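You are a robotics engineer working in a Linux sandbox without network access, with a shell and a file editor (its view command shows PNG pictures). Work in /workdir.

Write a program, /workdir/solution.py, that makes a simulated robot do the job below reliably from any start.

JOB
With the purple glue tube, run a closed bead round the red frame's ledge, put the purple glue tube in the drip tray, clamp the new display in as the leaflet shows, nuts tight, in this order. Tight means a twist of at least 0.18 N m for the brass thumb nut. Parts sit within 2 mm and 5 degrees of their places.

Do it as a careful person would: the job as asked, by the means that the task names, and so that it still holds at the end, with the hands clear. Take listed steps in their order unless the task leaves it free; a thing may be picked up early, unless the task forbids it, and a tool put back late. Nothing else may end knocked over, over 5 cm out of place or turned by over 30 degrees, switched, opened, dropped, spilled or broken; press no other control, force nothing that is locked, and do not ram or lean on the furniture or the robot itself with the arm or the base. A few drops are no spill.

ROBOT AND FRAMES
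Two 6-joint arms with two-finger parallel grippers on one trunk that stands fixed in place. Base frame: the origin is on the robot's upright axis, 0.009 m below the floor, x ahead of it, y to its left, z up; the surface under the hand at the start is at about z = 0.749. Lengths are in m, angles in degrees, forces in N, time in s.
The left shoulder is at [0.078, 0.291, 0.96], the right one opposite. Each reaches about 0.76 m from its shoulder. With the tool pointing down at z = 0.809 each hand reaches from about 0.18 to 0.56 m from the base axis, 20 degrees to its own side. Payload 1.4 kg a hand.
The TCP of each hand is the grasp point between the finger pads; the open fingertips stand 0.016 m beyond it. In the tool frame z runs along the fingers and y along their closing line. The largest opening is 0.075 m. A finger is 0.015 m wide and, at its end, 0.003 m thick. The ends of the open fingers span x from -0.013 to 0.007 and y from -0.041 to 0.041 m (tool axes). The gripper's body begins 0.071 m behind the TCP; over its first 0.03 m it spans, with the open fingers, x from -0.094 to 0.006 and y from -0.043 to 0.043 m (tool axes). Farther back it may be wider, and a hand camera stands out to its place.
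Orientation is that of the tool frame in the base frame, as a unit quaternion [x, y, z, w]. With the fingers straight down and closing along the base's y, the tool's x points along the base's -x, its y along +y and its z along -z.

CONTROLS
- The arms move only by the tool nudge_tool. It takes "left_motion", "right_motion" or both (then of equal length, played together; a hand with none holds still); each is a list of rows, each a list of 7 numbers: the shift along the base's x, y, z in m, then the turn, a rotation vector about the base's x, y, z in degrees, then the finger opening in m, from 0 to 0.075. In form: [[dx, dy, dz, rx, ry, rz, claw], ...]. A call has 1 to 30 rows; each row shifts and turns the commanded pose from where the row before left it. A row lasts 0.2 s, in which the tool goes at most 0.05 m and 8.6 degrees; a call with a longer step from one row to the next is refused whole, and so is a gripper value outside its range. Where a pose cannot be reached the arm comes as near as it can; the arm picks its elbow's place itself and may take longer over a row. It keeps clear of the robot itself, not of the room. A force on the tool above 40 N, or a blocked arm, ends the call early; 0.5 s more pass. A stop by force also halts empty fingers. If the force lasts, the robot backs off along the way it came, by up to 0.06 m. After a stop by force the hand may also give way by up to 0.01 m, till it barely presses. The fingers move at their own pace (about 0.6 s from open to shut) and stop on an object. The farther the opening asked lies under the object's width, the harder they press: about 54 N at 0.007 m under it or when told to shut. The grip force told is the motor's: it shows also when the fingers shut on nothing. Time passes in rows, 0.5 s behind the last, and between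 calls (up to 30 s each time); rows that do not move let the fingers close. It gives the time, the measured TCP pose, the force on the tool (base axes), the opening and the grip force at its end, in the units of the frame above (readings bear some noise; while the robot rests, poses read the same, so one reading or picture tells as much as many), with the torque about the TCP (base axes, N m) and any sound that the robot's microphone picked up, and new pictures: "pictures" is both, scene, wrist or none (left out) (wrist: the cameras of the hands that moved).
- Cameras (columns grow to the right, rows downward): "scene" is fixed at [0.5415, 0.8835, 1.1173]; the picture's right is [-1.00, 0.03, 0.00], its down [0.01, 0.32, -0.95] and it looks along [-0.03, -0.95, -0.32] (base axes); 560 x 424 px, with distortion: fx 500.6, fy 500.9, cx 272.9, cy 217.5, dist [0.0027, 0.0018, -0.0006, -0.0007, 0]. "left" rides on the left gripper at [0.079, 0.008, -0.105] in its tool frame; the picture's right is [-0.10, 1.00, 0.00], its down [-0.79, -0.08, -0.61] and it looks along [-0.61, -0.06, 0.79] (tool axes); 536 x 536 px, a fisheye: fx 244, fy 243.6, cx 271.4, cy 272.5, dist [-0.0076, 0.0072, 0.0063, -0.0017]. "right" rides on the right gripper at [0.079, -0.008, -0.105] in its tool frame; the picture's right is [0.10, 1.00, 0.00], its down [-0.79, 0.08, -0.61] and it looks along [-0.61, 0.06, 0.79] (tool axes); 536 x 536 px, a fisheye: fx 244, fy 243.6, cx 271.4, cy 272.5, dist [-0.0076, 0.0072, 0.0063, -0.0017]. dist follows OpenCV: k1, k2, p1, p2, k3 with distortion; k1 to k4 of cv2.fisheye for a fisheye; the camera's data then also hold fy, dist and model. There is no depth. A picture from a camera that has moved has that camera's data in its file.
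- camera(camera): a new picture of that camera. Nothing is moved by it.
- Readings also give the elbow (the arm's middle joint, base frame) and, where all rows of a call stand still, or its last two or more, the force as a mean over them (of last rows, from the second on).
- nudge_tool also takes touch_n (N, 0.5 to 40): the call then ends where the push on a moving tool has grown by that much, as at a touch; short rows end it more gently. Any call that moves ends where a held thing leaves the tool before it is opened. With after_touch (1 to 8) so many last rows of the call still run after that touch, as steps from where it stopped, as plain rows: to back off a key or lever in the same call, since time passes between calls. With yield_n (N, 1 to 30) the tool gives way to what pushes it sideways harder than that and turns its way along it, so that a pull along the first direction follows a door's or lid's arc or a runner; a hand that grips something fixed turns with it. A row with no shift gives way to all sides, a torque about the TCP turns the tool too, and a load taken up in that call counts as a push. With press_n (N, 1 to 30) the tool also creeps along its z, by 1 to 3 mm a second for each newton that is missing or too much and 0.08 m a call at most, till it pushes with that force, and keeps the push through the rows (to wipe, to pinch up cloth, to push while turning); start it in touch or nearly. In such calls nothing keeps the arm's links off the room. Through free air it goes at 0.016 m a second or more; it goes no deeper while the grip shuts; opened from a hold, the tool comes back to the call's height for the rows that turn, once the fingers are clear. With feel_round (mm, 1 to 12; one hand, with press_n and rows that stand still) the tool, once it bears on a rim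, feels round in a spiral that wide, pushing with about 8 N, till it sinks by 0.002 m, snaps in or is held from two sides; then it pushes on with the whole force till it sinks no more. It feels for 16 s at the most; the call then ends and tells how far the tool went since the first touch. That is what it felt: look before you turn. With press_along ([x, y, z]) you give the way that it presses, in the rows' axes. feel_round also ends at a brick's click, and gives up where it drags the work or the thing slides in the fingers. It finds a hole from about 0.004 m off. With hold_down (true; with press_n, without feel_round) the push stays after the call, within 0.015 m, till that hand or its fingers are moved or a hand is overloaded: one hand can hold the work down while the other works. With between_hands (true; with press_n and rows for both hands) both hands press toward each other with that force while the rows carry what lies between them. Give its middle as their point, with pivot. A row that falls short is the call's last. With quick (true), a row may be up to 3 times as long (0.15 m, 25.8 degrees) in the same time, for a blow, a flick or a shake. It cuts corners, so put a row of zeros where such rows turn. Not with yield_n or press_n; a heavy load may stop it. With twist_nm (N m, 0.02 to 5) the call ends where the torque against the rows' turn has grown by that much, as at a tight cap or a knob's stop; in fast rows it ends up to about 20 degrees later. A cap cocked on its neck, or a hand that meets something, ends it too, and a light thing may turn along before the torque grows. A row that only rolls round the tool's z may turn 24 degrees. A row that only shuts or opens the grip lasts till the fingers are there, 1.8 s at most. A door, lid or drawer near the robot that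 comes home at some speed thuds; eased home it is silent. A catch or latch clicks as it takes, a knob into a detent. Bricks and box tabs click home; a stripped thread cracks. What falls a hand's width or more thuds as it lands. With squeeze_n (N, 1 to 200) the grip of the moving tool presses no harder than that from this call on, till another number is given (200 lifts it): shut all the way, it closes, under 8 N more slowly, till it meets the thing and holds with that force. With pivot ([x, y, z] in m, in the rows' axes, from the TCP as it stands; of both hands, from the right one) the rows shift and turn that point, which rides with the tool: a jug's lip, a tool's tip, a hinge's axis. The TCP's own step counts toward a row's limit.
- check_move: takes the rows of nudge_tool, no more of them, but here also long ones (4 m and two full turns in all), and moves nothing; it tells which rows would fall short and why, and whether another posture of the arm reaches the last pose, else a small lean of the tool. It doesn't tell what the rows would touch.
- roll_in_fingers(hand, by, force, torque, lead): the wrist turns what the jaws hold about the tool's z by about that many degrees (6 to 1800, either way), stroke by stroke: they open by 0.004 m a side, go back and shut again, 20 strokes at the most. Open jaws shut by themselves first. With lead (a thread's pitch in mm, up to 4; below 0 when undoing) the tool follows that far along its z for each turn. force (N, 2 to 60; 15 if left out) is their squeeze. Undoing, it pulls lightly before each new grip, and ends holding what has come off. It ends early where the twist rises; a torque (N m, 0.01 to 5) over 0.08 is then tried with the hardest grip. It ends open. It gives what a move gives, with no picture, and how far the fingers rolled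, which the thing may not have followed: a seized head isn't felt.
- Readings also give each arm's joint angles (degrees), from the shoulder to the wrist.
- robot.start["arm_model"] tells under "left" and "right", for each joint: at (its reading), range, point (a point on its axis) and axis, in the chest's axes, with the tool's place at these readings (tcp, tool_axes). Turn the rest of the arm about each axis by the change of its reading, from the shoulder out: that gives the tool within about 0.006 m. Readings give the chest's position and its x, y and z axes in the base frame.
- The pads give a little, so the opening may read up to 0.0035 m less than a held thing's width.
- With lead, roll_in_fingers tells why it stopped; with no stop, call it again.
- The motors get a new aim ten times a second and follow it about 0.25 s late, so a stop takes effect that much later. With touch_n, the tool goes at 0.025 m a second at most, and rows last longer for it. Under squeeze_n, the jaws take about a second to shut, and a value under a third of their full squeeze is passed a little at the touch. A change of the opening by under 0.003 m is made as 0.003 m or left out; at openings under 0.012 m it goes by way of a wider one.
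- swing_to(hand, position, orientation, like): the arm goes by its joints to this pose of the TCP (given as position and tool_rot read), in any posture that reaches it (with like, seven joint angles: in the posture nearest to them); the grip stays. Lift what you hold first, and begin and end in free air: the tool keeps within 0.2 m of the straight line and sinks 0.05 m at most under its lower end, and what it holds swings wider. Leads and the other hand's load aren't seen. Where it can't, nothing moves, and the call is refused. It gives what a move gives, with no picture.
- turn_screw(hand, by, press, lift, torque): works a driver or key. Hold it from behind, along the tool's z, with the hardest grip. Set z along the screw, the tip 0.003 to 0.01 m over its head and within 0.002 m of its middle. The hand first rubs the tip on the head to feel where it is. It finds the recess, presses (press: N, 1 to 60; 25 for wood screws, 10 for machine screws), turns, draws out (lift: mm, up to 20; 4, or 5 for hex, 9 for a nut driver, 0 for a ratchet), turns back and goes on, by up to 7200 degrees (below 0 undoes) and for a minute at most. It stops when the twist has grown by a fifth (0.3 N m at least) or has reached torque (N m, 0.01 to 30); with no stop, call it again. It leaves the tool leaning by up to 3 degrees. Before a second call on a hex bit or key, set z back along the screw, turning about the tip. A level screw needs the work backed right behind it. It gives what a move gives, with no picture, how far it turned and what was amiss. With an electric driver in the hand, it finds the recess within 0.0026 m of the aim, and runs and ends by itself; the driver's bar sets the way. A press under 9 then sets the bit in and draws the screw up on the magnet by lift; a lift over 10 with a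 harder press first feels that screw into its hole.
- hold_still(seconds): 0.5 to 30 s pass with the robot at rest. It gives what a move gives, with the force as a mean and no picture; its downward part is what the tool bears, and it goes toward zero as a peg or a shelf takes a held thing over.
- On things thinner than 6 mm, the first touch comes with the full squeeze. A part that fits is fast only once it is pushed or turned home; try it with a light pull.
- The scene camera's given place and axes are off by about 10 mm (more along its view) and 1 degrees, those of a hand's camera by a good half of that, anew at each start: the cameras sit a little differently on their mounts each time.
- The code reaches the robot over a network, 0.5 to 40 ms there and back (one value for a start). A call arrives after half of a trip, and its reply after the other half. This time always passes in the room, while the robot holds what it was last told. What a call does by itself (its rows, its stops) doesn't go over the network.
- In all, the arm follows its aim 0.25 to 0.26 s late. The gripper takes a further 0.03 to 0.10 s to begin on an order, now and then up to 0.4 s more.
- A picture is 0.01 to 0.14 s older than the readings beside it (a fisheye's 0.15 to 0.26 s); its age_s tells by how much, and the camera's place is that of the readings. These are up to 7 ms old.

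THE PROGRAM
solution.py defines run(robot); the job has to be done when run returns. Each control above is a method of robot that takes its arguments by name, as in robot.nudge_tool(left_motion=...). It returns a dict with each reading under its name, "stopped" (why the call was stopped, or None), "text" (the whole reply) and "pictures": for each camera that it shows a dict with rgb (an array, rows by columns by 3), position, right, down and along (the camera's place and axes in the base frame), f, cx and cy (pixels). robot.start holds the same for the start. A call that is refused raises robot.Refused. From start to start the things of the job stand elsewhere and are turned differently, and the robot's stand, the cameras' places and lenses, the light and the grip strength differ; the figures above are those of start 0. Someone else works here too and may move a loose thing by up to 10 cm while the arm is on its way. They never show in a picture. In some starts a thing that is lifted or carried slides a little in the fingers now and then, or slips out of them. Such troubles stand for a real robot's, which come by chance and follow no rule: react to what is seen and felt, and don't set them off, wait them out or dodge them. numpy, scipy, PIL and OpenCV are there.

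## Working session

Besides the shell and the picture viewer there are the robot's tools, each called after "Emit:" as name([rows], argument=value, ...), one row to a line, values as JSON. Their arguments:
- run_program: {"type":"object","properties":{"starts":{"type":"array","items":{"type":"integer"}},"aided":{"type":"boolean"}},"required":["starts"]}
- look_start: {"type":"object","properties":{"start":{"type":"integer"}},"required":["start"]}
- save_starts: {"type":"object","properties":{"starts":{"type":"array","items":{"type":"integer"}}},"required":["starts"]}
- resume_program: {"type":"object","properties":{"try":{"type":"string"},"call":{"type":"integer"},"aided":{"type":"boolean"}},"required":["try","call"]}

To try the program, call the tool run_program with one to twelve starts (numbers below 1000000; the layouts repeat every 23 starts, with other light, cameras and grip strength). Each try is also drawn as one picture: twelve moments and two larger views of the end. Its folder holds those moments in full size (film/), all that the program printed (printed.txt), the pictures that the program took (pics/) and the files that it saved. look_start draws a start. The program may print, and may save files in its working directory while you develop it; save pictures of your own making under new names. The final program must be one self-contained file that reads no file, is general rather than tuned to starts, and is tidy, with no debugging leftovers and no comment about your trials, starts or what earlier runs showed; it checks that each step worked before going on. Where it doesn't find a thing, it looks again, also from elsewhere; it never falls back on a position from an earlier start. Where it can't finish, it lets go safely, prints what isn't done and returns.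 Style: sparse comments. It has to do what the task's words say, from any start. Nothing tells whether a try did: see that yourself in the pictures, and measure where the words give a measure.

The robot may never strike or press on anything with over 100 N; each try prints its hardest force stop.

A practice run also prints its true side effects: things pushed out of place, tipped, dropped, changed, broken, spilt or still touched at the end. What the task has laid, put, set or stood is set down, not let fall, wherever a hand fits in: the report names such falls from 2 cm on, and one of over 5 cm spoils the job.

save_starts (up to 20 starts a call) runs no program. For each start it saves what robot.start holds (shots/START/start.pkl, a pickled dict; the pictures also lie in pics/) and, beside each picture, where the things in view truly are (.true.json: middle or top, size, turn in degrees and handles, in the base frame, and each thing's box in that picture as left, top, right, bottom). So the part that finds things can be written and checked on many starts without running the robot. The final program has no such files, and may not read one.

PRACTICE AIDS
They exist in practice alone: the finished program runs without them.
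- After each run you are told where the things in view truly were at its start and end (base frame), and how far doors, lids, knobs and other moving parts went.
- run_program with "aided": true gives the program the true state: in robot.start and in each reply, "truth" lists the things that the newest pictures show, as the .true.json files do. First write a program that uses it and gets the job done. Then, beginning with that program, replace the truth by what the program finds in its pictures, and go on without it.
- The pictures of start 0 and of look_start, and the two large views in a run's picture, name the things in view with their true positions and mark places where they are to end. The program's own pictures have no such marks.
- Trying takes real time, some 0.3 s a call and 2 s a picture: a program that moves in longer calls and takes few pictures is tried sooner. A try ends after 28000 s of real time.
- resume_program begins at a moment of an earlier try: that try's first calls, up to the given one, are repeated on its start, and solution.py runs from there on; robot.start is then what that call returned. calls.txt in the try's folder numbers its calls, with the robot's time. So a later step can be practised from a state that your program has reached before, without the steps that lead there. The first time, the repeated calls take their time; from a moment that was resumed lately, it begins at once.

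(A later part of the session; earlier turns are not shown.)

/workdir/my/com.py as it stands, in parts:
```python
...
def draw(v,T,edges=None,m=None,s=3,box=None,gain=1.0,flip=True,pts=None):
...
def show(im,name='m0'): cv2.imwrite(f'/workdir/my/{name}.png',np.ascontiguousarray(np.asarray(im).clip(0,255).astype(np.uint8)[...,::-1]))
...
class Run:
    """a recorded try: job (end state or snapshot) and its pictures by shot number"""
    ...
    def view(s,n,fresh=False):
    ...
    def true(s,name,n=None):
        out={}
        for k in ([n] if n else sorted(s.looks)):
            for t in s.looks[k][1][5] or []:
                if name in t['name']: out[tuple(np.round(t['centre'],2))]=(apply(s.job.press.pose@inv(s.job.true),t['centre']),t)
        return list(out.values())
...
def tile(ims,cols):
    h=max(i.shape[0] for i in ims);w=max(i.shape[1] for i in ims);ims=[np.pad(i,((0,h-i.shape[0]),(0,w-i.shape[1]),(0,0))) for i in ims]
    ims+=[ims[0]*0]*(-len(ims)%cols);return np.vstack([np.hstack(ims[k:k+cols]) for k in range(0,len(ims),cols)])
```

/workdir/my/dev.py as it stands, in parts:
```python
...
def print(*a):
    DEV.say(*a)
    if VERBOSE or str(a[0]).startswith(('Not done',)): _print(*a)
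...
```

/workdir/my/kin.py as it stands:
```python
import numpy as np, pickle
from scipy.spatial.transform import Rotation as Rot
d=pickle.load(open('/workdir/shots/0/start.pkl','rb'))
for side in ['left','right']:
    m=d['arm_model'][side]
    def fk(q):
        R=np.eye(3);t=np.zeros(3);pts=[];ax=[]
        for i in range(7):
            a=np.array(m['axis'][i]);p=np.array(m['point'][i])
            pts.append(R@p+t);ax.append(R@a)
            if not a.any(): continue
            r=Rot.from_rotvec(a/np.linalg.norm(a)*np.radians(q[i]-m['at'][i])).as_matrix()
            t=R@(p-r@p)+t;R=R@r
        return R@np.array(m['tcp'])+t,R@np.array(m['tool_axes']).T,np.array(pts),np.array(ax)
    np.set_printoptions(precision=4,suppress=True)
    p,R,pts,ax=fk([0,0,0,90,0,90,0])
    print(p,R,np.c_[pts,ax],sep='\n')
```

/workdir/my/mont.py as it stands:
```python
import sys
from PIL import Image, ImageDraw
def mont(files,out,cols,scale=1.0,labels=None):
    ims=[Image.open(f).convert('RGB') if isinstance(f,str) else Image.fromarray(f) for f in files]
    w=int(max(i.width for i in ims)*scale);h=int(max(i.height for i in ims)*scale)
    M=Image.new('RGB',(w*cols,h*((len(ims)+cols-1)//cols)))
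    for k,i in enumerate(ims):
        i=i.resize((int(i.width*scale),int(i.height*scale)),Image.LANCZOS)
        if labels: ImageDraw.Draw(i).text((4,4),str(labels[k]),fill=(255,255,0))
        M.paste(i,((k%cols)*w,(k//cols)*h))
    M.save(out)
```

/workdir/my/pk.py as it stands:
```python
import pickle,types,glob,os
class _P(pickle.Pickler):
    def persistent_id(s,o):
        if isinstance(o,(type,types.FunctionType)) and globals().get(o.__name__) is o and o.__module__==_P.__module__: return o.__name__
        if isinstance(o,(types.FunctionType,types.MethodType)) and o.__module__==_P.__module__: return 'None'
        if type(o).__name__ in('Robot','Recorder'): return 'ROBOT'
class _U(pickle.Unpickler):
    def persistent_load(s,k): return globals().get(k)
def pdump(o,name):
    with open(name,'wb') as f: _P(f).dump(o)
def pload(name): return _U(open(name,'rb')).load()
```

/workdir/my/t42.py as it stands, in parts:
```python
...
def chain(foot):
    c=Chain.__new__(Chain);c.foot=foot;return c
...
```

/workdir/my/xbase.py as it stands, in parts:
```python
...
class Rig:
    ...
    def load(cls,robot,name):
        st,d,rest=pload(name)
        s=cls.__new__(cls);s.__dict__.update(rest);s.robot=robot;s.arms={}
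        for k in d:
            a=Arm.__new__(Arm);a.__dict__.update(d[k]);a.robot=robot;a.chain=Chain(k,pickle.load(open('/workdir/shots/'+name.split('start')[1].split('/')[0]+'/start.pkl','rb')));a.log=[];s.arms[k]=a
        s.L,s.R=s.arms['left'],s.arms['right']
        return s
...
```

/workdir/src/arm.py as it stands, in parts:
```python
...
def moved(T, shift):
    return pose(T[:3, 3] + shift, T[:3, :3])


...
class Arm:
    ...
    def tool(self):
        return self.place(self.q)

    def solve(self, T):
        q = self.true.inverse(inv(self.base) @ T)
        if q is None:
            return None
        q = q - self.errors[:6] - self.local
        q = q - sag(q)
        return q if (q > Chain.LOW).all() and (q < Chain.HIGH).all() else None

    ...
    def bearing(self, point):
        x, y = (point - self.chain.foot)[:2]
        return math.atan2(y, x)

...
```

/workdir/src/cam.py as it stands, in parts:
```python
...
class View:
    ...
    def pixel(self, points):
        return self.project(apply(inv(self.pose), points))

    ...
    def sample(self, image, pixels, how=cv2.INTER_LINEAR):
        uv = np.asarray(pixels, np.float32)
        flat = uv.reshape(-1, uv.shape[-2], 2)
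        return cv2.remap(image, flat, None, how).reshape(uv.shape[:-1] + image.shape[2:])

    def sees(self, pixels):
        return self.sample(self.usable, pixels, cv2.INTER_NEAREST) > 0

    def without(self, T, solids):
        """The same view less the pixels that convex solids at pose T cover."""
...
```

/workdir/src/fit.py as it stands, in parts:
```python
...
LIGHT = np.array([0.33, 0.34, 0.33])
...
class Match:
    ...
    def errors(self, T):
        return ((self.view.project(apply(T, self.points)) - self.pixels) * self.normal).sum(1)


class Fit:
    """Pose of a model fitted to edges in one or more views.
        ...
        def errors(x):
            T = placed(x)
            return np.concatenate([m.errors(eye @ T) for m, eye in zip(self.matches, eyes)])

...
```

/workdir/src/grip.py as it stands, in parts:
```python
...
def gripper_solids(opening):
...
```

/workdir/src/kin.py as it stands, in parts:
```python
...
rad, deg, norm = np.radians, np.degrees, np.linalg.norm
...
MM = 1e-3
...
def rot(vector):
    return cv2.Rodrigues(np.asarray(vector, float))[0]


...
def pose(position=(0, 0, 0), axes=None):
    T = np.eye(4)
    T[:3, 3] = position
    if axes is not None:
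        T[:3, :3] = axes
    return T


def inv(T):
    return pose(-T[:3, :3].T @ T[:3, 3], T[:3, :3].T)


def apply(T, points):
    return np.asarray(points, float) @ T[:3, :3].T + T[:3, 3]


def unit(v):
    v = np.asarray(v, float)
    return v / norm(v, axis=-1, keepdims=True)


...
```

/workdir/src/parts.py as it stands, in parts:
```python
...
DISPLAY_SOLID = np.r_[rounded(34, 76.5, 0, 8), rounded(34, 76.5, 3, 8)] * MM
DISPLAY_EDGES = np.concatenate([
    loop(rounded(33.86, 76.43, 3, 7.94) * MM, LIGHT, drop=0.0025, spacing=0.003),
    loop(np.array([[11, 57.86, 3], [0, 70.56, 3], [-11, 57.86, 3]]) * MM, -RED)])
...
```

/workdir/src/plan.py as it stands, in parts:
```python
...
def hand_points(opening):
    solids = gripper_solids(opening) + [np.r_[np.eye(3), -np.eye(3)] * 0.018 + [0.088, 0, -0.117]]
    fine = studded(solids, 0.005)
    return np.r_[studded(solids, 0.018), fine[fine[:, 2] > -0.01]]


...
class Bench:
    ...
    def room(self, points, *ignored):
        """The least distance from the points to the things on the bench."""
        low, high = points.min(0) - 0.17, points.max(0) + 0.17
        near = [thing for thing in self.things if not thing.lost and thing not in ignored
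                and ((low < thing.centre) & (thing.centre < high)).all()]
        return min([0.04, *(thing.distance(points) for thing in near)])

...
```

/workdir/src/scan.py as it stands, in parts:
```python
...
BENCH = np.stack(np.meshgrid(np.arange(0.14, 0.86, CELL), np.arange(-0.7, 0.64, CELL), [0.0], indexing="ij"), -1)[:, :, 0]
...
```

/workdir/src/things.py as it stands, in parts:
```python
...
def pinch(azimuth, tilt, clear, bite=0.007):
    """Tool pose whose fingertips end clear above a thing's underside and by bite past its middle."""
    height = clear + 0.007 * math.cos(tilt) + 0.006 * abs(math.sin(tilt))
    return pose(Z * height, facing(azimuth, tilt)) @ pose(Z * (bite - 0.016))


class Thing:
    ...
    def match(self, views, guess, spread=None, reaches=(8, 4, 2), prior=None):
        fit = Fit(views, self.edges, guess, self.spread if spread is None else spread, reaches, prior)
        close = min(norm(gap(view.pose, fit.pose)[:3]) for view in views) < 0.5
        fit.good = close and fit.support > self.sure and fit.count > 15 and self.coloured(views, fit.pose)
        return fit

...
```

```bash
cd /workdir; cat my/x2.py; cat my/call.sh; cat src/cam.py | sed -n 1,68p
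```

```text
SKIP=(1,2)
def true(job,tag):
    a=max(job.arms,key=lambda a:a.reply['clock'])
    T={t['name']:t for t in a.truth}
    d,f=T['new display'],T['red frame']
    print(tag,'TRUE',(apply(inv(job.true),d['centre'])*1000),d['tilt'],np.round((np.array(d['foot_top_z'])-f['foot_top_z'][0])*1000),'frame',apply(inv(job.true),f['centre'])*1000)
def looks(job,arm,tag):
    eyes=[]
    for _ in range(3):
        job.vantage(arm,apply(job.press.pose,Z*.012),.14,eyes,72);eyes.append(job.anchor(arm).pose[:3,3])
    print('eyes',apply(inv(job.press.pose),eyes).ravel()*1000)
    true(job,tag)
def EXP(job):
    off={21:(0.9,0,0),16:(0,-1.2,0),3:(-1.5,1.2,0),17:(0.3,0,.8)}[START]
    job.take_stock();job.k=3;job.shots=DEV.shots;pdump(job,'s0.pkl')
    self=job
    def above():
        tips = apply(inv(self.display.hold), hand_points(0.07))[:, 2].min()
        return self.press.pose @ self.frame @ pose((off[0]*MM,off[1]*MM,0.009 - min(tips, 0)),rot(Z*rad(off[2])))
    arm, _ = self.bring(self.display, self.press.pose @ self.frame @ pose(Z * 0.01))
    self.align(arm, above, (0.3, 0.4, 0.7, 0.6, 0.9, 0.2))
    self.release(arm);self.fitted.append(self.display)
    self.anchor(arm);true(job,'released')
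    self.park(self.other(arm))
    looks(job,arm,'released')
    way=-unit(np.array([off[0]+off[2],off[1],0.]))
    T=self.press.pose@pose(Z*.01)@inv(self.display.hold)
    way=self.press.pose[:3,:3]@way
    arm.claw=0.0
    self.travel(arm,moved(T,Z*.012));arm.grip(0,3,squeeze_n=10);self.anchor(arm)
    arm.glide(moved(T,-Z*.006),0.02,free=False)
    def st(tag): print(tag,apply(inv(self.press.pose),arm.tool[:3,3])*1000,arm.reply[arm.side+'_contact_force'])
    st('down')
    for d in (4,8,12):
        arm.trace([arm.reach(moved(T,-Z*.006+way*d*MM))],free=False);st(d);self.anchor(arm);true(job,f'rub{d}')
    self.rise(arm,.03);arm.claw=OPEN
    looks(job,arm,'rubbed')
#!/bin/bash
# call.sh RUN K : call number at the end of step K
t=$(grep "== step $2 " /workdir/runs/$1/detail.txt | awk '{print $(NF-2)}'); grep -n "" /workdir/runs/$1/calls.txt | awk -v t=$t '{for(i=1;i<=NF;i++) if($i ~ /^[0-9]+\.[0-9]+$/ && ($i-t)^2<0.3){print substr($0,1,90);break}}'


# ----------------------------------------------------------------- cameras

class View:
    """One picture with its lens and the camera's pose."""

    def __init__(self, picture):
        self.rgb = np.asarray(picture["rgb"], np.float32)
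        axes = np.array([picture["right"], picture["down"], picture["along"]], float).T
        self.pose = pose(picture["position"], rot(rotvec(axes)))
        self.focal = np.array([picture["f"], picture.get("fy", picture["f"])])
        self.centre = np.array([picture["cx"], picture["cy"]])
        self.dist = np.asarray(picture.get("dist", np.zeros(5)), float)
        self.fisheye = picture.get("model") == "fisheye"
        h, w = self.rgb.shape[:2]
        self.usable = np.zeros((h, w), np.uint8)
        self.usable[2:-2, 2:-2] = 1
        if self.fisheye:
            rows, cols = np.mgrid[:h, :w]
            self.usable[np.hypot(cols - self.centre[0], rows - self.centre[1]) > w / 2 - 3] = 0

    def _bend(self, t):
        k = self.dist
        if self.fisheye:
            return 1 + t ** 2 * (k[0] + t ** 2 * (k[1] + t ** 2 * (k[2] + t ** 2 * k[3])))
        return 1 + t ** 2 * (k[0] + t ** 2 * k[1])

    def project(self, p):
        p = np.asarray(p, float)
        r = np.hypot(p[..., 0], p[..., 1]) + 1e-12
        t = np.minimum(np.arctan2(r, p[..., 2]), 1.4)
        if not self.fisheye:
            t = np.tan(t)
        return p[..., :2] * (t * self._bend(t) / r)[..., None] * self.focal + self.centre

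    def pixel(self, points):
        return self.project(apply(inv(self.pose), points))

    def ray(self, pixels):
        m = (np.asarray(pixels, float) - self.centre) / self.focal
        t = r = norm(m, axis=-1, keepdims=True) + 1e-12
        for _ in range(4):
            t = r / self._bend(t)
        if not self.fisheye:
            t = np.arctan(t)
        return np.concatenate([m / r * np.sin(t), np.cos(t)], -1)

    def sample(self, image, pixels, how=cv2.INTER_LINEAR):
        uv = np.asarray(pixels, np.float32)
        flat = uv.reshape(-1, uv.shape[-2], 2)
        return cv2.remap(image, flat, None, how).reshape(uv.shape[:-1] + image.shape[2:])

    def sees(self, pixels):
        return self.sample(self.usable, pixels, cv2.INTER_NEAREST) > 0

    def without(self, T, solids):
        """The same view less the pixels that convex solids at pose T cover."""
        view = copy.copy(self)
        view.usable = self.usable.copy()
        for solid in solids:
            points = apply(inv(self.pose) @ T, ((solid[:, None] + solid) / 2).reshape(-1, 3))
            points = points[points[:, 2] > 0]
            if len(points) > 2:
                hull = cv2.convexHull(np.round(self.project(points)).astype(np.int32))
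                cv2.fillConvexPoly(view.usable, hull, 0)
                cv2.polylines(view.usable, [hull], True, 0, 4)
        return view
```

```bash
cd /workdir/my; cat > t3.py <<'E'
from com import *
import re,glob
np.set_printoptions(precision=1,suppress=True)
for name in sorted(glob.glob('/workdir/runs/03[89]*')+glob.glob('/workdir/runs/040*')):
    name=os.path.basename(name)
    try: R=Run(name)
    except Exception as e: continue
    j=R.job;txt=open(R.dir+'/detail.txt').read()
    for th,key,h in ((j.display,'new display',.0015),(j.pad,'rubber',.004)):
        ns=[int(m) for m in re.findall(r'\[(\d+)\] measure '+th.name,txt)][:8];E=[]
        for n in ns:
            v,w=R.view(n),R.view(n-1);w=w.without(v.tool,gripper_solids(v.opening))
            t=R.true(key,n)
            if not t: continue
            row=[]
            for vs in ([v],[v,w]):
                f=th.match(vs,v.load,th.play,(6,3,2));f=th.match(vs,f.pose,th.play,(6,3,2))
                row+=[*((apply(f.pose,Z*h)-t[0][0])@j.press.pose[:3,:3]*1000),f.support*10]
            E.append(row)
        if E:
            E=np.array(E);e=w.pose[:3,3]-j.press.pose[:3,3]
            print(name,th.name[:3],len(E),'mono',E[:,:4].mean(0),E[:,:3].std(0),'both',E[:,4:].mean(0),E[:,4:7].std(0),'elev %.0f d %.2f'%(deg(math.asin(unit(e)[2])),norm(e)))
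E
python t3.py
```

```text
038_start16 dis 4 mono [ 0.1 -0.  -0.1  8.1] [0.2 0.3 0.6] both [ 0.1 -0.  -0.2  6.7] [0.2 0.3 0.6] elev 30 d 0.37
038_start17 dis 5 mono [-0.1 -0.7 -0.5  7.6] [0.1 0.2 0.1] both [ 0.  -0.7 -0.4  7.4] [0.2 0.2 0.1] elev 41 d 0.30
038_start21 dis 4 mono [-0.2  0.2  0.6  8.5] [0.2 0.3 0.2] both [-0.1  0.2  0.2  8. ] [0.2 0.3 0.1] elev 27 d 0.30
038_start3 dis 4 mono [-0.5 -0.2 -0.   8.4] [0.4 0.2 0.6] both [-0.4 -0.1  0.   7.7] [0.3 0.3 0.6] elev 41 d 0.30
039_start16 dis 4 mono [ 0.1 -0.  -0.8  8.1] [0.3 0.4 0.3] both [ 0.1 -0.  -0.8  6.7] [0.3 0.4 0.3] elev 30 d 0.37
039_start16 rub 3 mono [-0.3  0.6 -1.8  9.4] [0.1 0.1 0.2] both [-0.1  0.6 -1.7  8.4] [0.1 0.1 0.3] elev 29 d 0.36
039_start21 dis 4 mono [-0.1  0.3  1.2  8.5] [0.3 0.4 0.3] both [-0.1  0.3  0.7  7.7] [0.3 0.4 0.1] elev 27 d 0.30
039_start21 rub 5 mono [-0.1  0.6 -1.5  9.3] [0.3 0.2 0.3] both [ 0.2  0.6 -1.2  8.1] [0.3 0.2 0.5] elev 27 d 0.30
039_start3 dis 3 mono [-0.4 -0.5  0.5  8. ] [0.2 0.2 1.1] both [-0.4 -0.2 -0.1  7.7] [0.3 0.3 0.2] elev 41 d 0.30
039_start3 rub 4 mono [-0.7 -0.4 -1.5  9.8] [0.2 0.3 0.2] both [-0.   0.3 -0.4  7.9] [0.2 0.3 0.2] elev 28 d 0.29
040_start0 dis 8 mono [ 0.4 -0.7  0.3  7.8] [1. 1. 2.] both [ 0.3 -1.   0.4  6.2] [0.7 1.  0.8] elev 14 d 0.25
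040_start11 dis 4 mono [-0.1  0.  -0.   7.9] [0.3 0.2 0. ] both [-0.   0.   0.   7.4] [0.4 0.2 0.1] elev 27 d 0.29
040_start11 rub 4 mono [ 0.   0.5 -2.2  9.2] [0.2 0.1 0.4] both [-0.1  0.5 -2.1  8.7] [0.2 0.1 0.4] elev 28 d 0.36
040_start21 dis 4 mono [0.2 0.2 0.9 8.3] [0.1 0.3 0.5] both [0.3 0.3 0.5 7.5] [0.2 0.4 0.4] elev 27 d 0.30
040_start21 rub 5 mono [ 0.1  1.  -1.5  9.1] [0.3 0.3 0.3] both [ 0.4  0.9 -1.3  7.7] [0.4 0.4 0.2] elev 27 d 0.37
040_start8 dis 8 mono [-0.7 -3.7  3.6  7.3] [0.4 1.8 1.7] both [-1.  -2.9  2.2  5.9] [0.4 1.  0.5] elev 14 d 0.25
040_start8 rub 3 mono [-0.1 -0.6 -1.7  8.9] [0.4 0.1 0.2] both [ 0.  -0.  -0.3  8. ] [0.5 0.1 0.3] elev 13 d 0.24
```

```bash
cd /workdir/my && cat > t4.py <<'E'
from com import *
import re,glob
np.set_printoptions(precision=1,suppress=True,linewidth=200)
RE=DISPLAY_EDGES.copy();RE['tint'][(RE['tint']==LIGHT).all(1)]=[1,0,0]
for name in ['040_start0','040_start8','040_start21']:
    R=Run(name);j=R.job;txt=open(R.dir+'/detail.txt').read()
    th,key,h=j.display,'new display',.0015
    ns=[int(m) for m in re.findall(r'\[(\d+)\] measure '+th.name,txt)][:7];hold=None
    for n in ns:
        v,w=R.view(n),R.view(n-1);t=R.true(key,n)
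        err=lambda T:(apply(T,Z*h)-t[0][0])@j.press.pose[:3,:3]*1000
        if hold is None: hold=inv(v.tool)@v.load
        G=v.tool@hold
        f=Fit([v],DISPLAY_EDGES,G,th.play,(6,3,2));g=Fit([v],RE,G,th.play,(6,3,2));k=Fit([v],RE,G,np.ones(6)*.01,(2,))
        print(name[4:],n,'fixed',err(G),k.count,'light',err(f.pose),f.count,'red',err(g.pose),g.count,'z %.0f'%(apply(inv(j.press.pose),t[0][0])[2]*1000-1.5))
E
python t4.py
```

```text
start0 47 fixed [ 2.3 -0.6 -0.6] 55 light [ 1.1 -1.4 -3.8] 107 red [ 1.1 -1.4 -3.8] 107 z 28
start0 49 fixed [ 2.2 -0.9 -0. ] 36 light [ 1.5 -3.7 -3.6] 86 red [ 1.5 -3.7 -3.6] 85 z 17
start0 51 fixed [ 2.  -0.3 -0.3] 64 light [ 1.4 -0.4 -1.7] 97 red [ 1.4 -0.4 -1.7] 96 z 10
start0 53 fixed [ 2.8 -0.8 -0.1] 72 light [ 1.3 -1.2 -1.9] 117 red [ 1.2 -1.2 -1.8] 118 z 10
start0 55 fixed [ 2.4 -0.5 -0. ] 77 light [ 1.  -0.9 -2.1] 117 red [ 1.  -0.9 -2.1] 120 z 10
start0 57 fixed [ 2.4 -0.9 -0.6] 63 light [ 0.6 -1.  -1.5] 126 red [ 0.6 -1.  -1.5] 126 z 11
start0 59 fixed [ 2.3 -0.3  0.3] 66 light [ 0.7 -0.2 -0.5] 120 red [ 0.6 -0.3 -0.7] 118 z 10
start8 43 fixed [-0.8 -0.8  2.8] 47 light [-0.8 -0.2  1.8] 128 red [-0.8 -0.2  1.8] 127 z 25
start8 45 fixed [-0.9 -1.6  2.6] 42 light [-1.2 -2.5  2.9] 121 red [-1.2 -2.5  2.8] 119 z 15
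start8 47 fixed [-0.4 -1.4  2.1] 33 light [-1.1  0.3  2.6] 105 red [-1.   0.2  2.5] 110 z 9
start8 49 fixed [-0.3 -1.2  2.5] 29 light [-0.3 -4.   2.5] 95 red [ 0.1 -0.6  0.2] 123 z 13
start8 51 fixed [-0.4 -1.3  2.5] 41 light [-0.7 -3.4  2.9] 107 red [ 0.  -0.5  0.1] 123 z 12
start8 53 fixed [-0.1 -1.5  2.4] 40 light [ 0.  -3.3  2.6] 102 red [-0.  -3.4  2.5] 103 z 12
start8 55 fixed [-0.4 -1.6  2.5] 28 light [-0.8  0.1  2.8] 108 red [-0.8  0.   2.7] 112 z 10
start21 43 fixed [ 0.1 -0.4  0.7] 97 light [0.2 0.  0.5] 130 red [0.2 0.  0.5] 130 z 23
start21 45 fixed [0.2 0.4 0.2] 88 light [0.2 0.8 0.3] 127 red [0.2 0.8 0.2] 130 z 18
start21 47 fixed [-0.1 -0.1  1.1] 93 light [0.1 0.1 1.5] 116 red [-0.   0.2  0.8] 122 z 10
start21 49 fixed [ 0.3 -0.3  1. ] 85 light [0.5 0.  1. ] 122 red [0.4 0.  0.8] 125 z 10
```

```bash
cd /workdir/my && cat > t2.py <<'E'
from com import *
ims=[]
for name,ns in (('040_start0',(47,)),('040_start8',(43,53))):
    R=Run(name);j=R.job
    for n in ns:
        v=R.view(n);f=Fit([v],DISPLAY_EDGES,v.load,j.display.play,(6,3,2))
        uv=v.pixel(apply(f.pose,DISPLAY_SOLID));lo=(uv.min(0)-25).astype(int);hi=(uv.max(0)+25).astype(int)
        ims.append(draw(v,inv(v.pose)@f.pose,DISPLAY_EDGES,box=(*lo,*hi),s=3,gain=1.3))
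show(tile(ims,3))
E
python t2.py
```

```text
(no output)
```

View /workdir/my/m0.png

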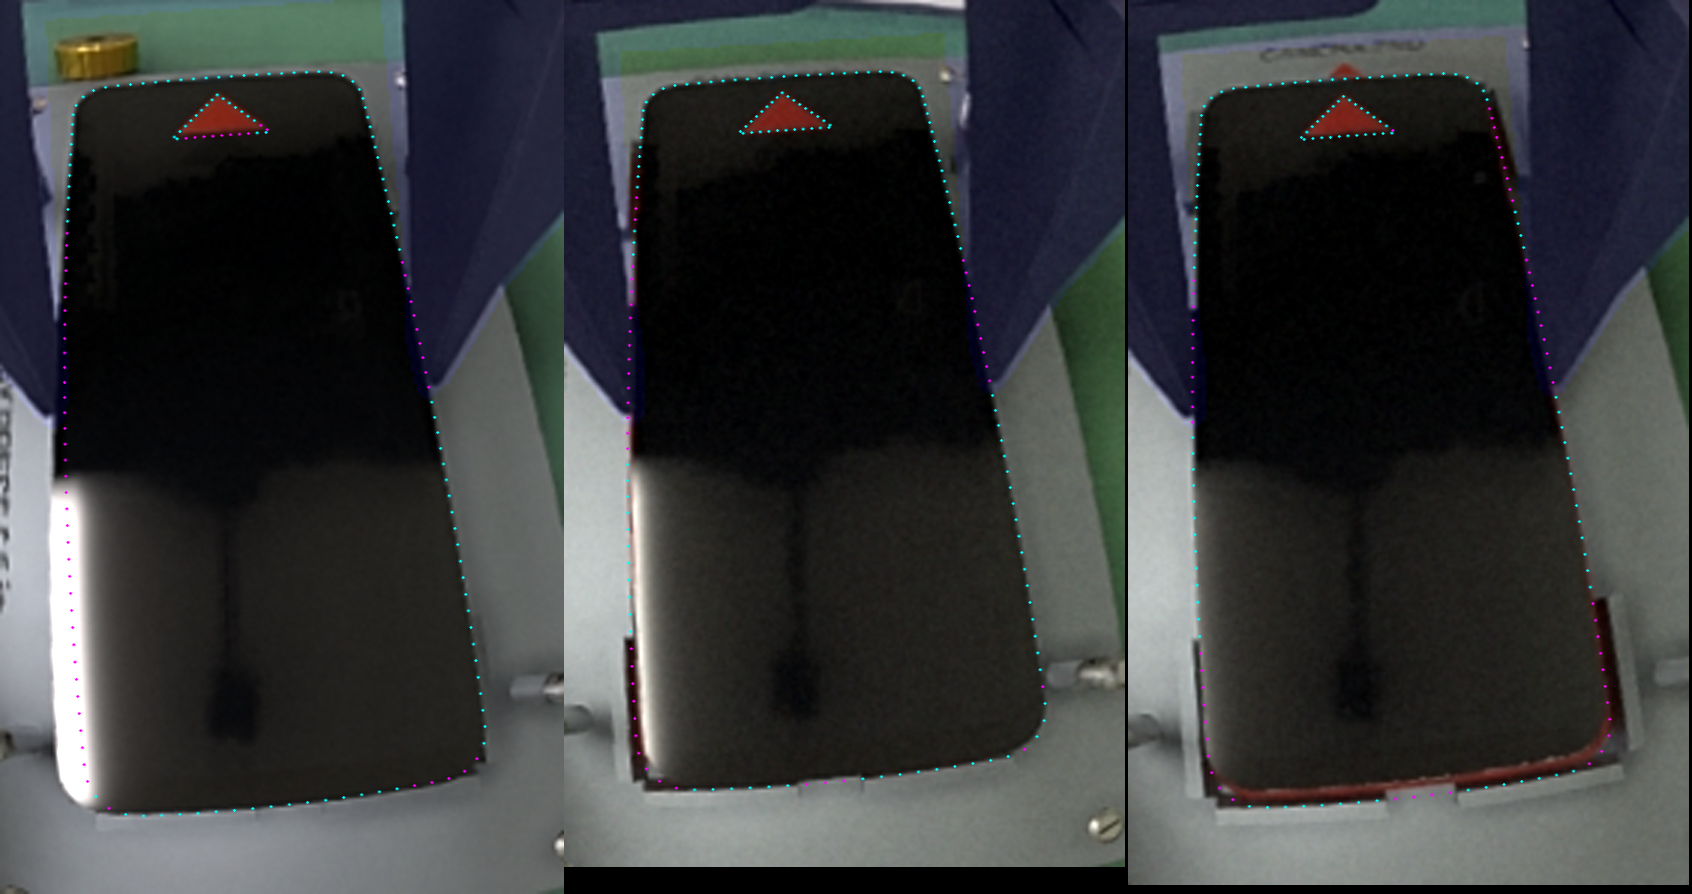

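```bash
cd /workdir/my && cat ../src/kin.py | sed -n 50,111p; cat ../src/grip.py | sed -n 1,30p; cat > t5.py <<'E'
from com import *
np.set_printoptions(precision=3,suppress=True,linewidth=200)
R=Run('040_start8');j=R.job;p=j.plate
print(p.pose[:3,3],j.table,deg(math.atan2(p.pose[1,0],p.pose[0,0])),R.true('clear')[0][0])
for a in j.arms:
    print(a.side,a.chain.foot,a.errors[6:9],norm((p.centre-a.chain.foot)[:2]))
    for tilt in (45,50,55,60,65,70):
        az=a.bearing(p.centre);out=[]
        for back in np.arange(-20,60,1):
            T=moved(pinch(az,rad(tilt),.014),p.pose[:3,3]-rot(Z*az)@X*back*MM)
            if a.solve(T) is not None: break
        pts=apply(T,hand_points(.06))
        print(tilt,'short',back,'low %.0f room %.0f'%((pts[:,2].min()-j.table)*1000,j.room(pts)*1000))
show(tile([R.view(n).rgb[::-1,::-1] for n in (12,13)],2))
E
python t5.py
```

```text
    return v / norm(v, axis=-1, keepdims=True)


def metric(spread):
    return np.r_[np.multiply(spread[:3], MM), rad(spread[3:])]


def wrap(angle, period=2 * np.pi):
    return (angle + period / 2) % period - period / 2


# -------------------------------------------------------------- kinematics

class Chain:
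    """Closed-form kinematics of one arm: yaw, three pitches, wrist yaw, roll."""

    SHOULDER, UPPER, FORE, FORE_UP, WRIST, HAND, CRANK = 0.02, 0.264, 0.245, 0.06, 0.074, 0.1662, 0.044
    TOOL = np.array([[0.0, 0, 1], [0, 1, 0], [-1, 0, 0]])
    LOW = rad([-140, -80, -72, -86, -86, -116])
    HIGH = rad([140, 112, 80, 86, 86, 116])

    def __init__(self, side, start):
        self.side = side
        self.sign = np.array([-1, 1, 1, 1, 1, -1] if side == "left" else [1, 1, 1, 1, -1, 1])
        points = start["arm_model"][side]["point"]
        self.foot = np.array([*points[0][:2], points[1][2]]) + start["chest position"]

    def joints(self, reply):
        told = np.delete(reply[self.side + "_joint angles"], 2) - [0, 0, 90, 0, 90, 0]
        return rad(told) * self.sign

    def links(self, q):
        R = rot(Z * q[0])
        shoulder = self.foot + R[:, 0] * self.SHOULDER
        R = R @ rot(Y * q[1])
        elbow = shoulder + R[:, 2] * self.UPPER
        R = R @ rot(Y * q[2])
        wrist = elbow + R @ [self.FORE, 0, self.FORE_UP]
        R = R @ rot(Y * q[3])
        knuckle = wrist + R[:, 0] * self.WRIST
        R = R @ rot(Z * q[4]) @ rot(X * q[5])
        return [shoulder, elbow, wrist, knuckle], pose(knuckle + R @ [self.HAND, 0, -self.CRANK], R @ self.TOOL)

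    def forward(self, q):
        return self.links(q)[1]

    def inverse(self, T):
        w = T[:3, 3] - self.HAND * T[:3, 2] - self.CRANK * T[:3, 0] - self.foot
        yaw = math.atan2(w[1], w[0])
        M = rot(-Z * yaw) @ T[:3, :3] @ self.TOOL.T
        pitch = math.atan2(-M[2, 0], M[0, 0])
        r = math.hypot(w[0], w[1]) - self.SHOULDER - self.WRIST * math.cos(pitch)
        h = w[2] + self.WRIST * math.sin(pitch)
        fore = math.hypot(self.FORE, self.FORE_UP)
        c = (r * r + h * h - self.UPPER ** 2 - fore ** 2) / (2 * self.UPPER * fore)
        if abs(c) > 1:
            return None
        bend = math.acos(c)
        lift = math.atan2(r, h) - math.atan2(fore * math.sin(bend), self.UPPER + fore * c)
        elbow = bend - math.atan2(self.FORE, self.FORE_UP)
        return np.array([yaw, lift, elbow, pitch - lift - elbow,
                         math.asin(np.clip(M[1, 0], -1, 1)), math.atan2(-M[1, 2], M[1, 1])])


# ------------------------------------------------------------- the gripper

OPEN = 0.075
FINGER_BACK = np.array([[6.2, 1.3, 16], [6.2, 2.9, 13.05], [6.25, 7.5, -12.5], [6.4, 10.7, -20.55], [6.45, 22.35, -48.3]]) * MM
FINGER_PAD = np.array([[-5.35, 0.1, 14.4], [-17.5, 0.05, 0.2], [-35.3, 1.3, -19.2]]) * MM
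PLAIN_ROOT = np.array([[6.25, 25.25, -54.6], [6.3, 25.2, -62.7], [-24.2, 24.55, -63.1]]) * MM
RACK_ROOT = np.array([[5.8, 23.75, -52.7], [5.4, 24.15, -70.6], [-25.4, 26.2, -69.3]]) * MM
RACK = np.array([[7.1, -10, -64.9], [7.1, -27, -64.9]]) * MM
MOTOR = np.array([[-35.55, 27.3, -100], [-35.55, 27.3, -125]]) * MM


def gripper_edges(side, opening):
    rack = 1 if side == "left" else -1
    parts = [strand((RACK + Y * opening / 2) * [1, rack, 1], Z, LIGHT)]
    for s in (1, -1):
        root = RACK_ROOT if s == rack else PLAIN_ROOT
        for line, out in ((FINGER_BACK, Y), (root, Y), (FINGER_PAD, -Y)):
            parts.append(strand((line + Y * opening / 2) * [1, s, 1], s * out, LIGHT))
        parts.append(strand(MOTOR * [1, s, 1], s * Y, LIGHT))
    return np.concatenate(parts)


def box(xs, ys, zs):
    return np.array([[x, y, z] for x in xs for y in ys for z in zs], float)


def gripper_solids(opening):
    solids = [box((-0.085, 0.004), (-0.042, 0.042), (-0.072, -0.088)),
[ 0.666 -0.07   0.735] 0.7272961776349998 86.99022019546011 [ 0.667 -0.069  0.753]
left [0.06 0.3  0.96] [ 0.007  0.057 -0.01 ] 0.7107648061145856
45 short 53 low 22 room 0
50 short 36 low 22 room 2
55 short 20 low 16 room 3
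60 short 5 low 2 room 4
65 short -7 low -13 room 5
70 short -17 low -27 room 6
right [ 0.06 -0.3   0.96] [-0.055  0.059 -0.009] 0.6487848240894578
45 short 6 low 22 room 4
50 short -12 low 22 room 6
55 short -20 low 16 room 7
60 short -20 low 2 room 7
65 short -20 low -13 room 6
70 short -20 low -27 room 7
```

```bash
cd /workdir/my && cat > t6.py <<'E'
from com import *
ims=[]
for k in (0,5,8,11,16,17,18,21):
    R=Run(f'040_start{k}','s0');j=R.job;views=[R.view(n,True) for n in range(1,19)]
    grid=BENCH[::2,::2]
    pixels=[v.pixel(grid+Z*j.table) for v in views]
    flat=np.ma.stack([np.ma.array(np.log(v.sample(v.rgb,uv)+25),mask=np.dstack([~v.sees(uv)]*3)) for v,uv in zip(views,pixels)])
    cast=np.ma.median(flat-np.ma.median(flat,0),(1,2),keepdims=True);ground=np.ma.median(flat-cast,0)
    mat=ndimage.binary_opening((ground[...,1]-ground[...,::2].max(2)>0.08).filled(False))
    green=np.ma.median(ground[mat],0)
    bare=((ground-green).std(2)<0.05).filled(False)
    im=(np.exp(ground.filled(3.3))-25)*1.3
    d=ndimage.distance_transform_edt(np.pad(bare,1))[1:-1,1:-1]*.006
    im2=im.copy();im2[bare]=np.c_[d[bare]*2500,d[bare]*0+160,255*(d[bare]>.07)]
    for a in j.arms:
        r=norm((grid-a.base[:3,3]-a.chain.foot)[...,:2],axis=2);im2[abs(r-.55)<.003]=255
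    ims.append(cv2.resize(np.ascontiguousarray(im2[::-1,::-1]),None,fx=3,fy=3,interpolation=cv2.INTER_LINEAR))
show(tile(ims,2))
E
python t6.py
```

```text
(no output)
```

View /workdir/my/m0.png

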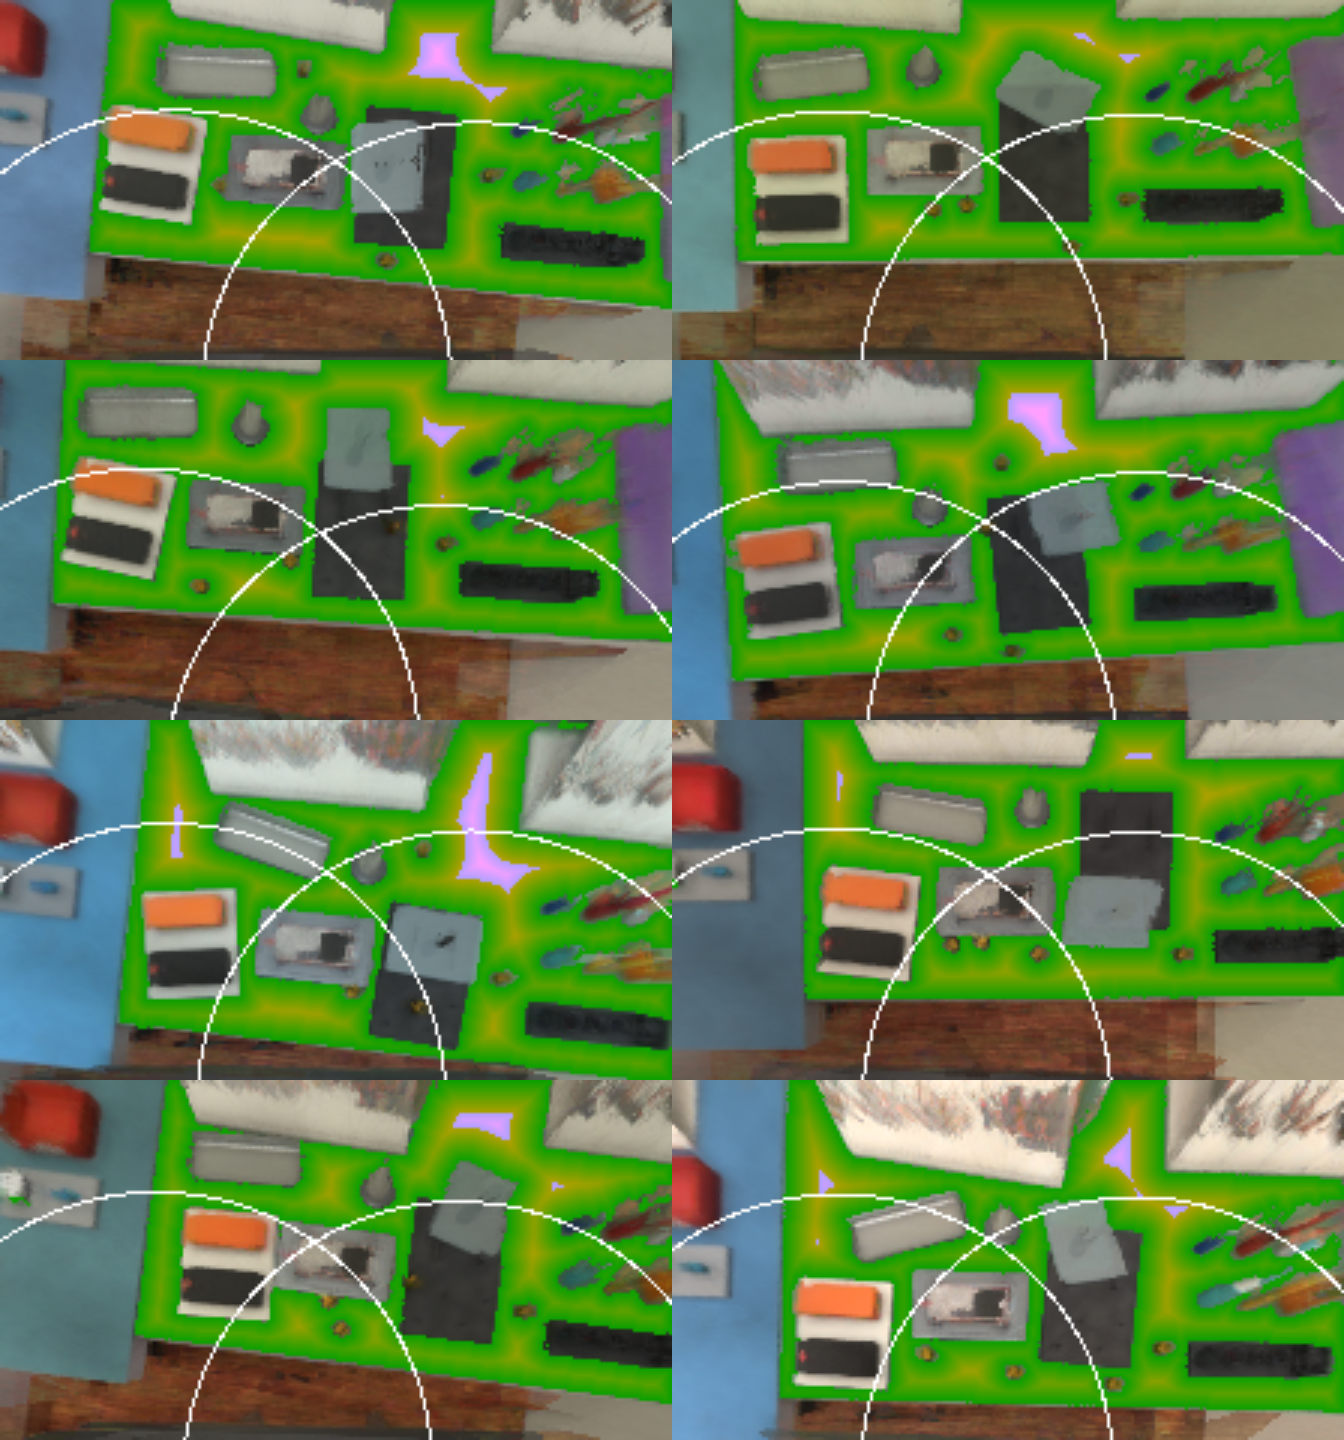

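```bash
cd /workdir && python - <<'E'
import json,glob,numpy as np
def T(k):
    o={}
    for f in glob.glob(f'shots/{k}/pics/*.true.json'):
        d=json.load(open(f));d=d['things'] if isinstance(d,dict) else d
        for t in d:
            if 'centre' in t:o[t['name'],tuple(np.round(t['centre'],2))]=t
    return list(o.values())
for t in T(8): print(t['name'][:28],t.get('size'),t.get('foot_top_z'),end=' | ')
print()
for k in range(23):
    L=T(k);g=lambda s:[t for t in L if s in t['name']]
    p=g('clear')[0];f=g('red frame')[0];tb=f['centre'][2]-.016
    print(k,'press',f['centre'][:2],'plate',p['centre'][:2],'z%.0f'%((p['centre'][2]-.0172-tb)*1000),'yaw',round((p['yaw']-f['yaw']+90)%180-90),'tilt',p.get('tilt'),'nuts',[(n['centre'][0],n['centre'][1],round((n['centre'][2]-.007-tb)*1000),n.get('tilt')) for n in g('nut') if n['centre'][0]>.55 or n.get('tilt',0)>2 or n['centre'][2]-.007-tb>.002])
E
```

```text
purple glue tube [0.046, 0.028, 0.153] [0.748, 0.901] | red frame [0.071, 0.156, 0.008] [0.747, 0.755] | new display [0.068, 0.153, 0.003] [0.747, 0.75] | rubber press pad [0.144, 0.056, 0.008] [0.748, 0.756] | clear press plate [0.168, 0.124, 0.035] [0.735, 0.786] | brass thumb nut [0.026, 0.026, 0.014] [0.735, 0.749] | brass thumb nut [0.026, 0.026, 0.014] [0.741, 0.755] | brass thumb nut [0.026, 0.026, 0.014] [0.735, 0.75] | brass thumb nut [0.026, 0.026, 0.014] [0.735, 0.749] | cleaning caddy [0.228, 0.068, 0.034] [0.735, 0.769] | display rest [0.18, 0.21, 0.013] [0.735, 0.748] | yellow lens brush [0.019, 0.019, 0.105] [0.735, 0.84] | teal mister [0.033, 0.033, 0.109] [0.735, 0.844] | orange squeegee [0.012, 0.052, 0.062] [0.735, 0.797] | red dust blower [0.046, 0.046, 0.118] [0.735, 0.854] | 
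0 press [0.506, 0.077] plate [0.507, -0.112] z14 yaw 5 tilt 5 nuts [(0.481, 0.203, 4, 28), (0.707, 0.045, 1, 0)]
1 press [0.446, -0.007] plate [0.521, -0.238] z13 yaw -42 tilt 0 nuts [(0.304, -0.279, 6, 0)]
2 press [0.431, -0.045] plate [0.597, -0.296] z9 yaw -67 tilt 7 nuts [(0.388, -0.292, 7, 0)]
3 press [0.531, 0.088] plate [0.692, -0.13] z10 yaw -19 tilt 5 nuts []
4 press [0.394, 0.083] plate [0.535, -0.144] z10 yaw 84 tilt 7 nuts [(0.293, -0.069, 6, 0)]
5 press [0.524, 0.125] plate [0.661, -0.105] z12 yaw 57 tilt 6 nuts []
6 press [0.386, 0.044] plate [0.455, -0.274] z8 yaw -4 tilt 7 nuts [(0.555, -0.069, 0, 0), (0.437, -0.092, 6, 0)]
7 press [0.492, -0.054] plate [0.579, -0.314] z13 yaw -17 tilt 0 nuts [(0.37, -0.381, 6, 0), (0.41, -0.413, 1, 6)]
8 press [0.528, 0.149] plate [0.685, -0.05] z9 yaw 1 tilt 5 nuts [(0.54, -0.134, 6, 0)]
9 press [0.432, -0.032] plate [0.519, -0.345] z10 yaw 58 tilt 5 nuts []
10 press [0.473, 0.112] plate [0.611, -0.19] z9 yaw -88 tilt 6 nuts [(0.486, -0.027, 6, 0), (0.477, -0.134, 6, 0), (0.391, -0.067, 6, 0)]
11 press [0.435, 0.145] plate [0.53, -0.164] z11 yaw -80 tilt 6 nuts [(0.521, 0.005, 1, 7), (0.646, -0.029, 0, 0)]
12 press [0.508, 0.063] plate [0.647, -0.187] z10 yaw -29 tilt 5 nuts [(0.404, -0.231, 7, 0)]
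13 press [0.448, 0.056] plate [0.574, -0.184] z14 yaw -7 tilt 0 nuts [(0.451, -0.092, 7, 0)]
14 press [0.427, -0.11] plate [0.531, -0.372] z10 yaw -73 tilt 6 nuts []
15 press [0.481, -0.043] plate [0.686, -0.264] z9 yaw -8 tilt 5 nuts [(0.424, -0.351, 6, 0), (0.564, -0.048, 0, 0)]
16 press [0.392, 0.015] plate [0.397, -0.209] z14 yaw 86 tilt 0 nuts [(0.308, -0.059, 4, 28), (0.586, -0.194, 1, 0), (0.278, -0.181, 7, 0)]
17 press [0.487, -0.005] plate [0.465, -0.221] z13 yaw 86 tilt 10 nuts [(0.407, 0.017, 3, 23)]
18 press [0.48, -0.039] plate [0.586, -0.299] z11 yaw -19 tilt 6 nuts [(0.404, -0.026, 3, 28), (0.443, -0.184, 6, 0)]
19 press [0.433, 0.156] plate [0.586, -0.134] z11 yaw -35 tilt 6 nuts [(0.674, 0.051, 1, 0)]
20 press [0.426, 0.059] plate [0.581, -0.237] z11 yaw -90 tilt 8 nuts [(0.357, -0.242, 7, 0)]
21 press [0.411, 0.048] plate [0.541, -0.16] z13 yaw 12 tilt 7 nuts []
22 press [0.389, 0.098] plate [0.494, -0.188] z13 yaw 69 tilt 7 nuts []
```

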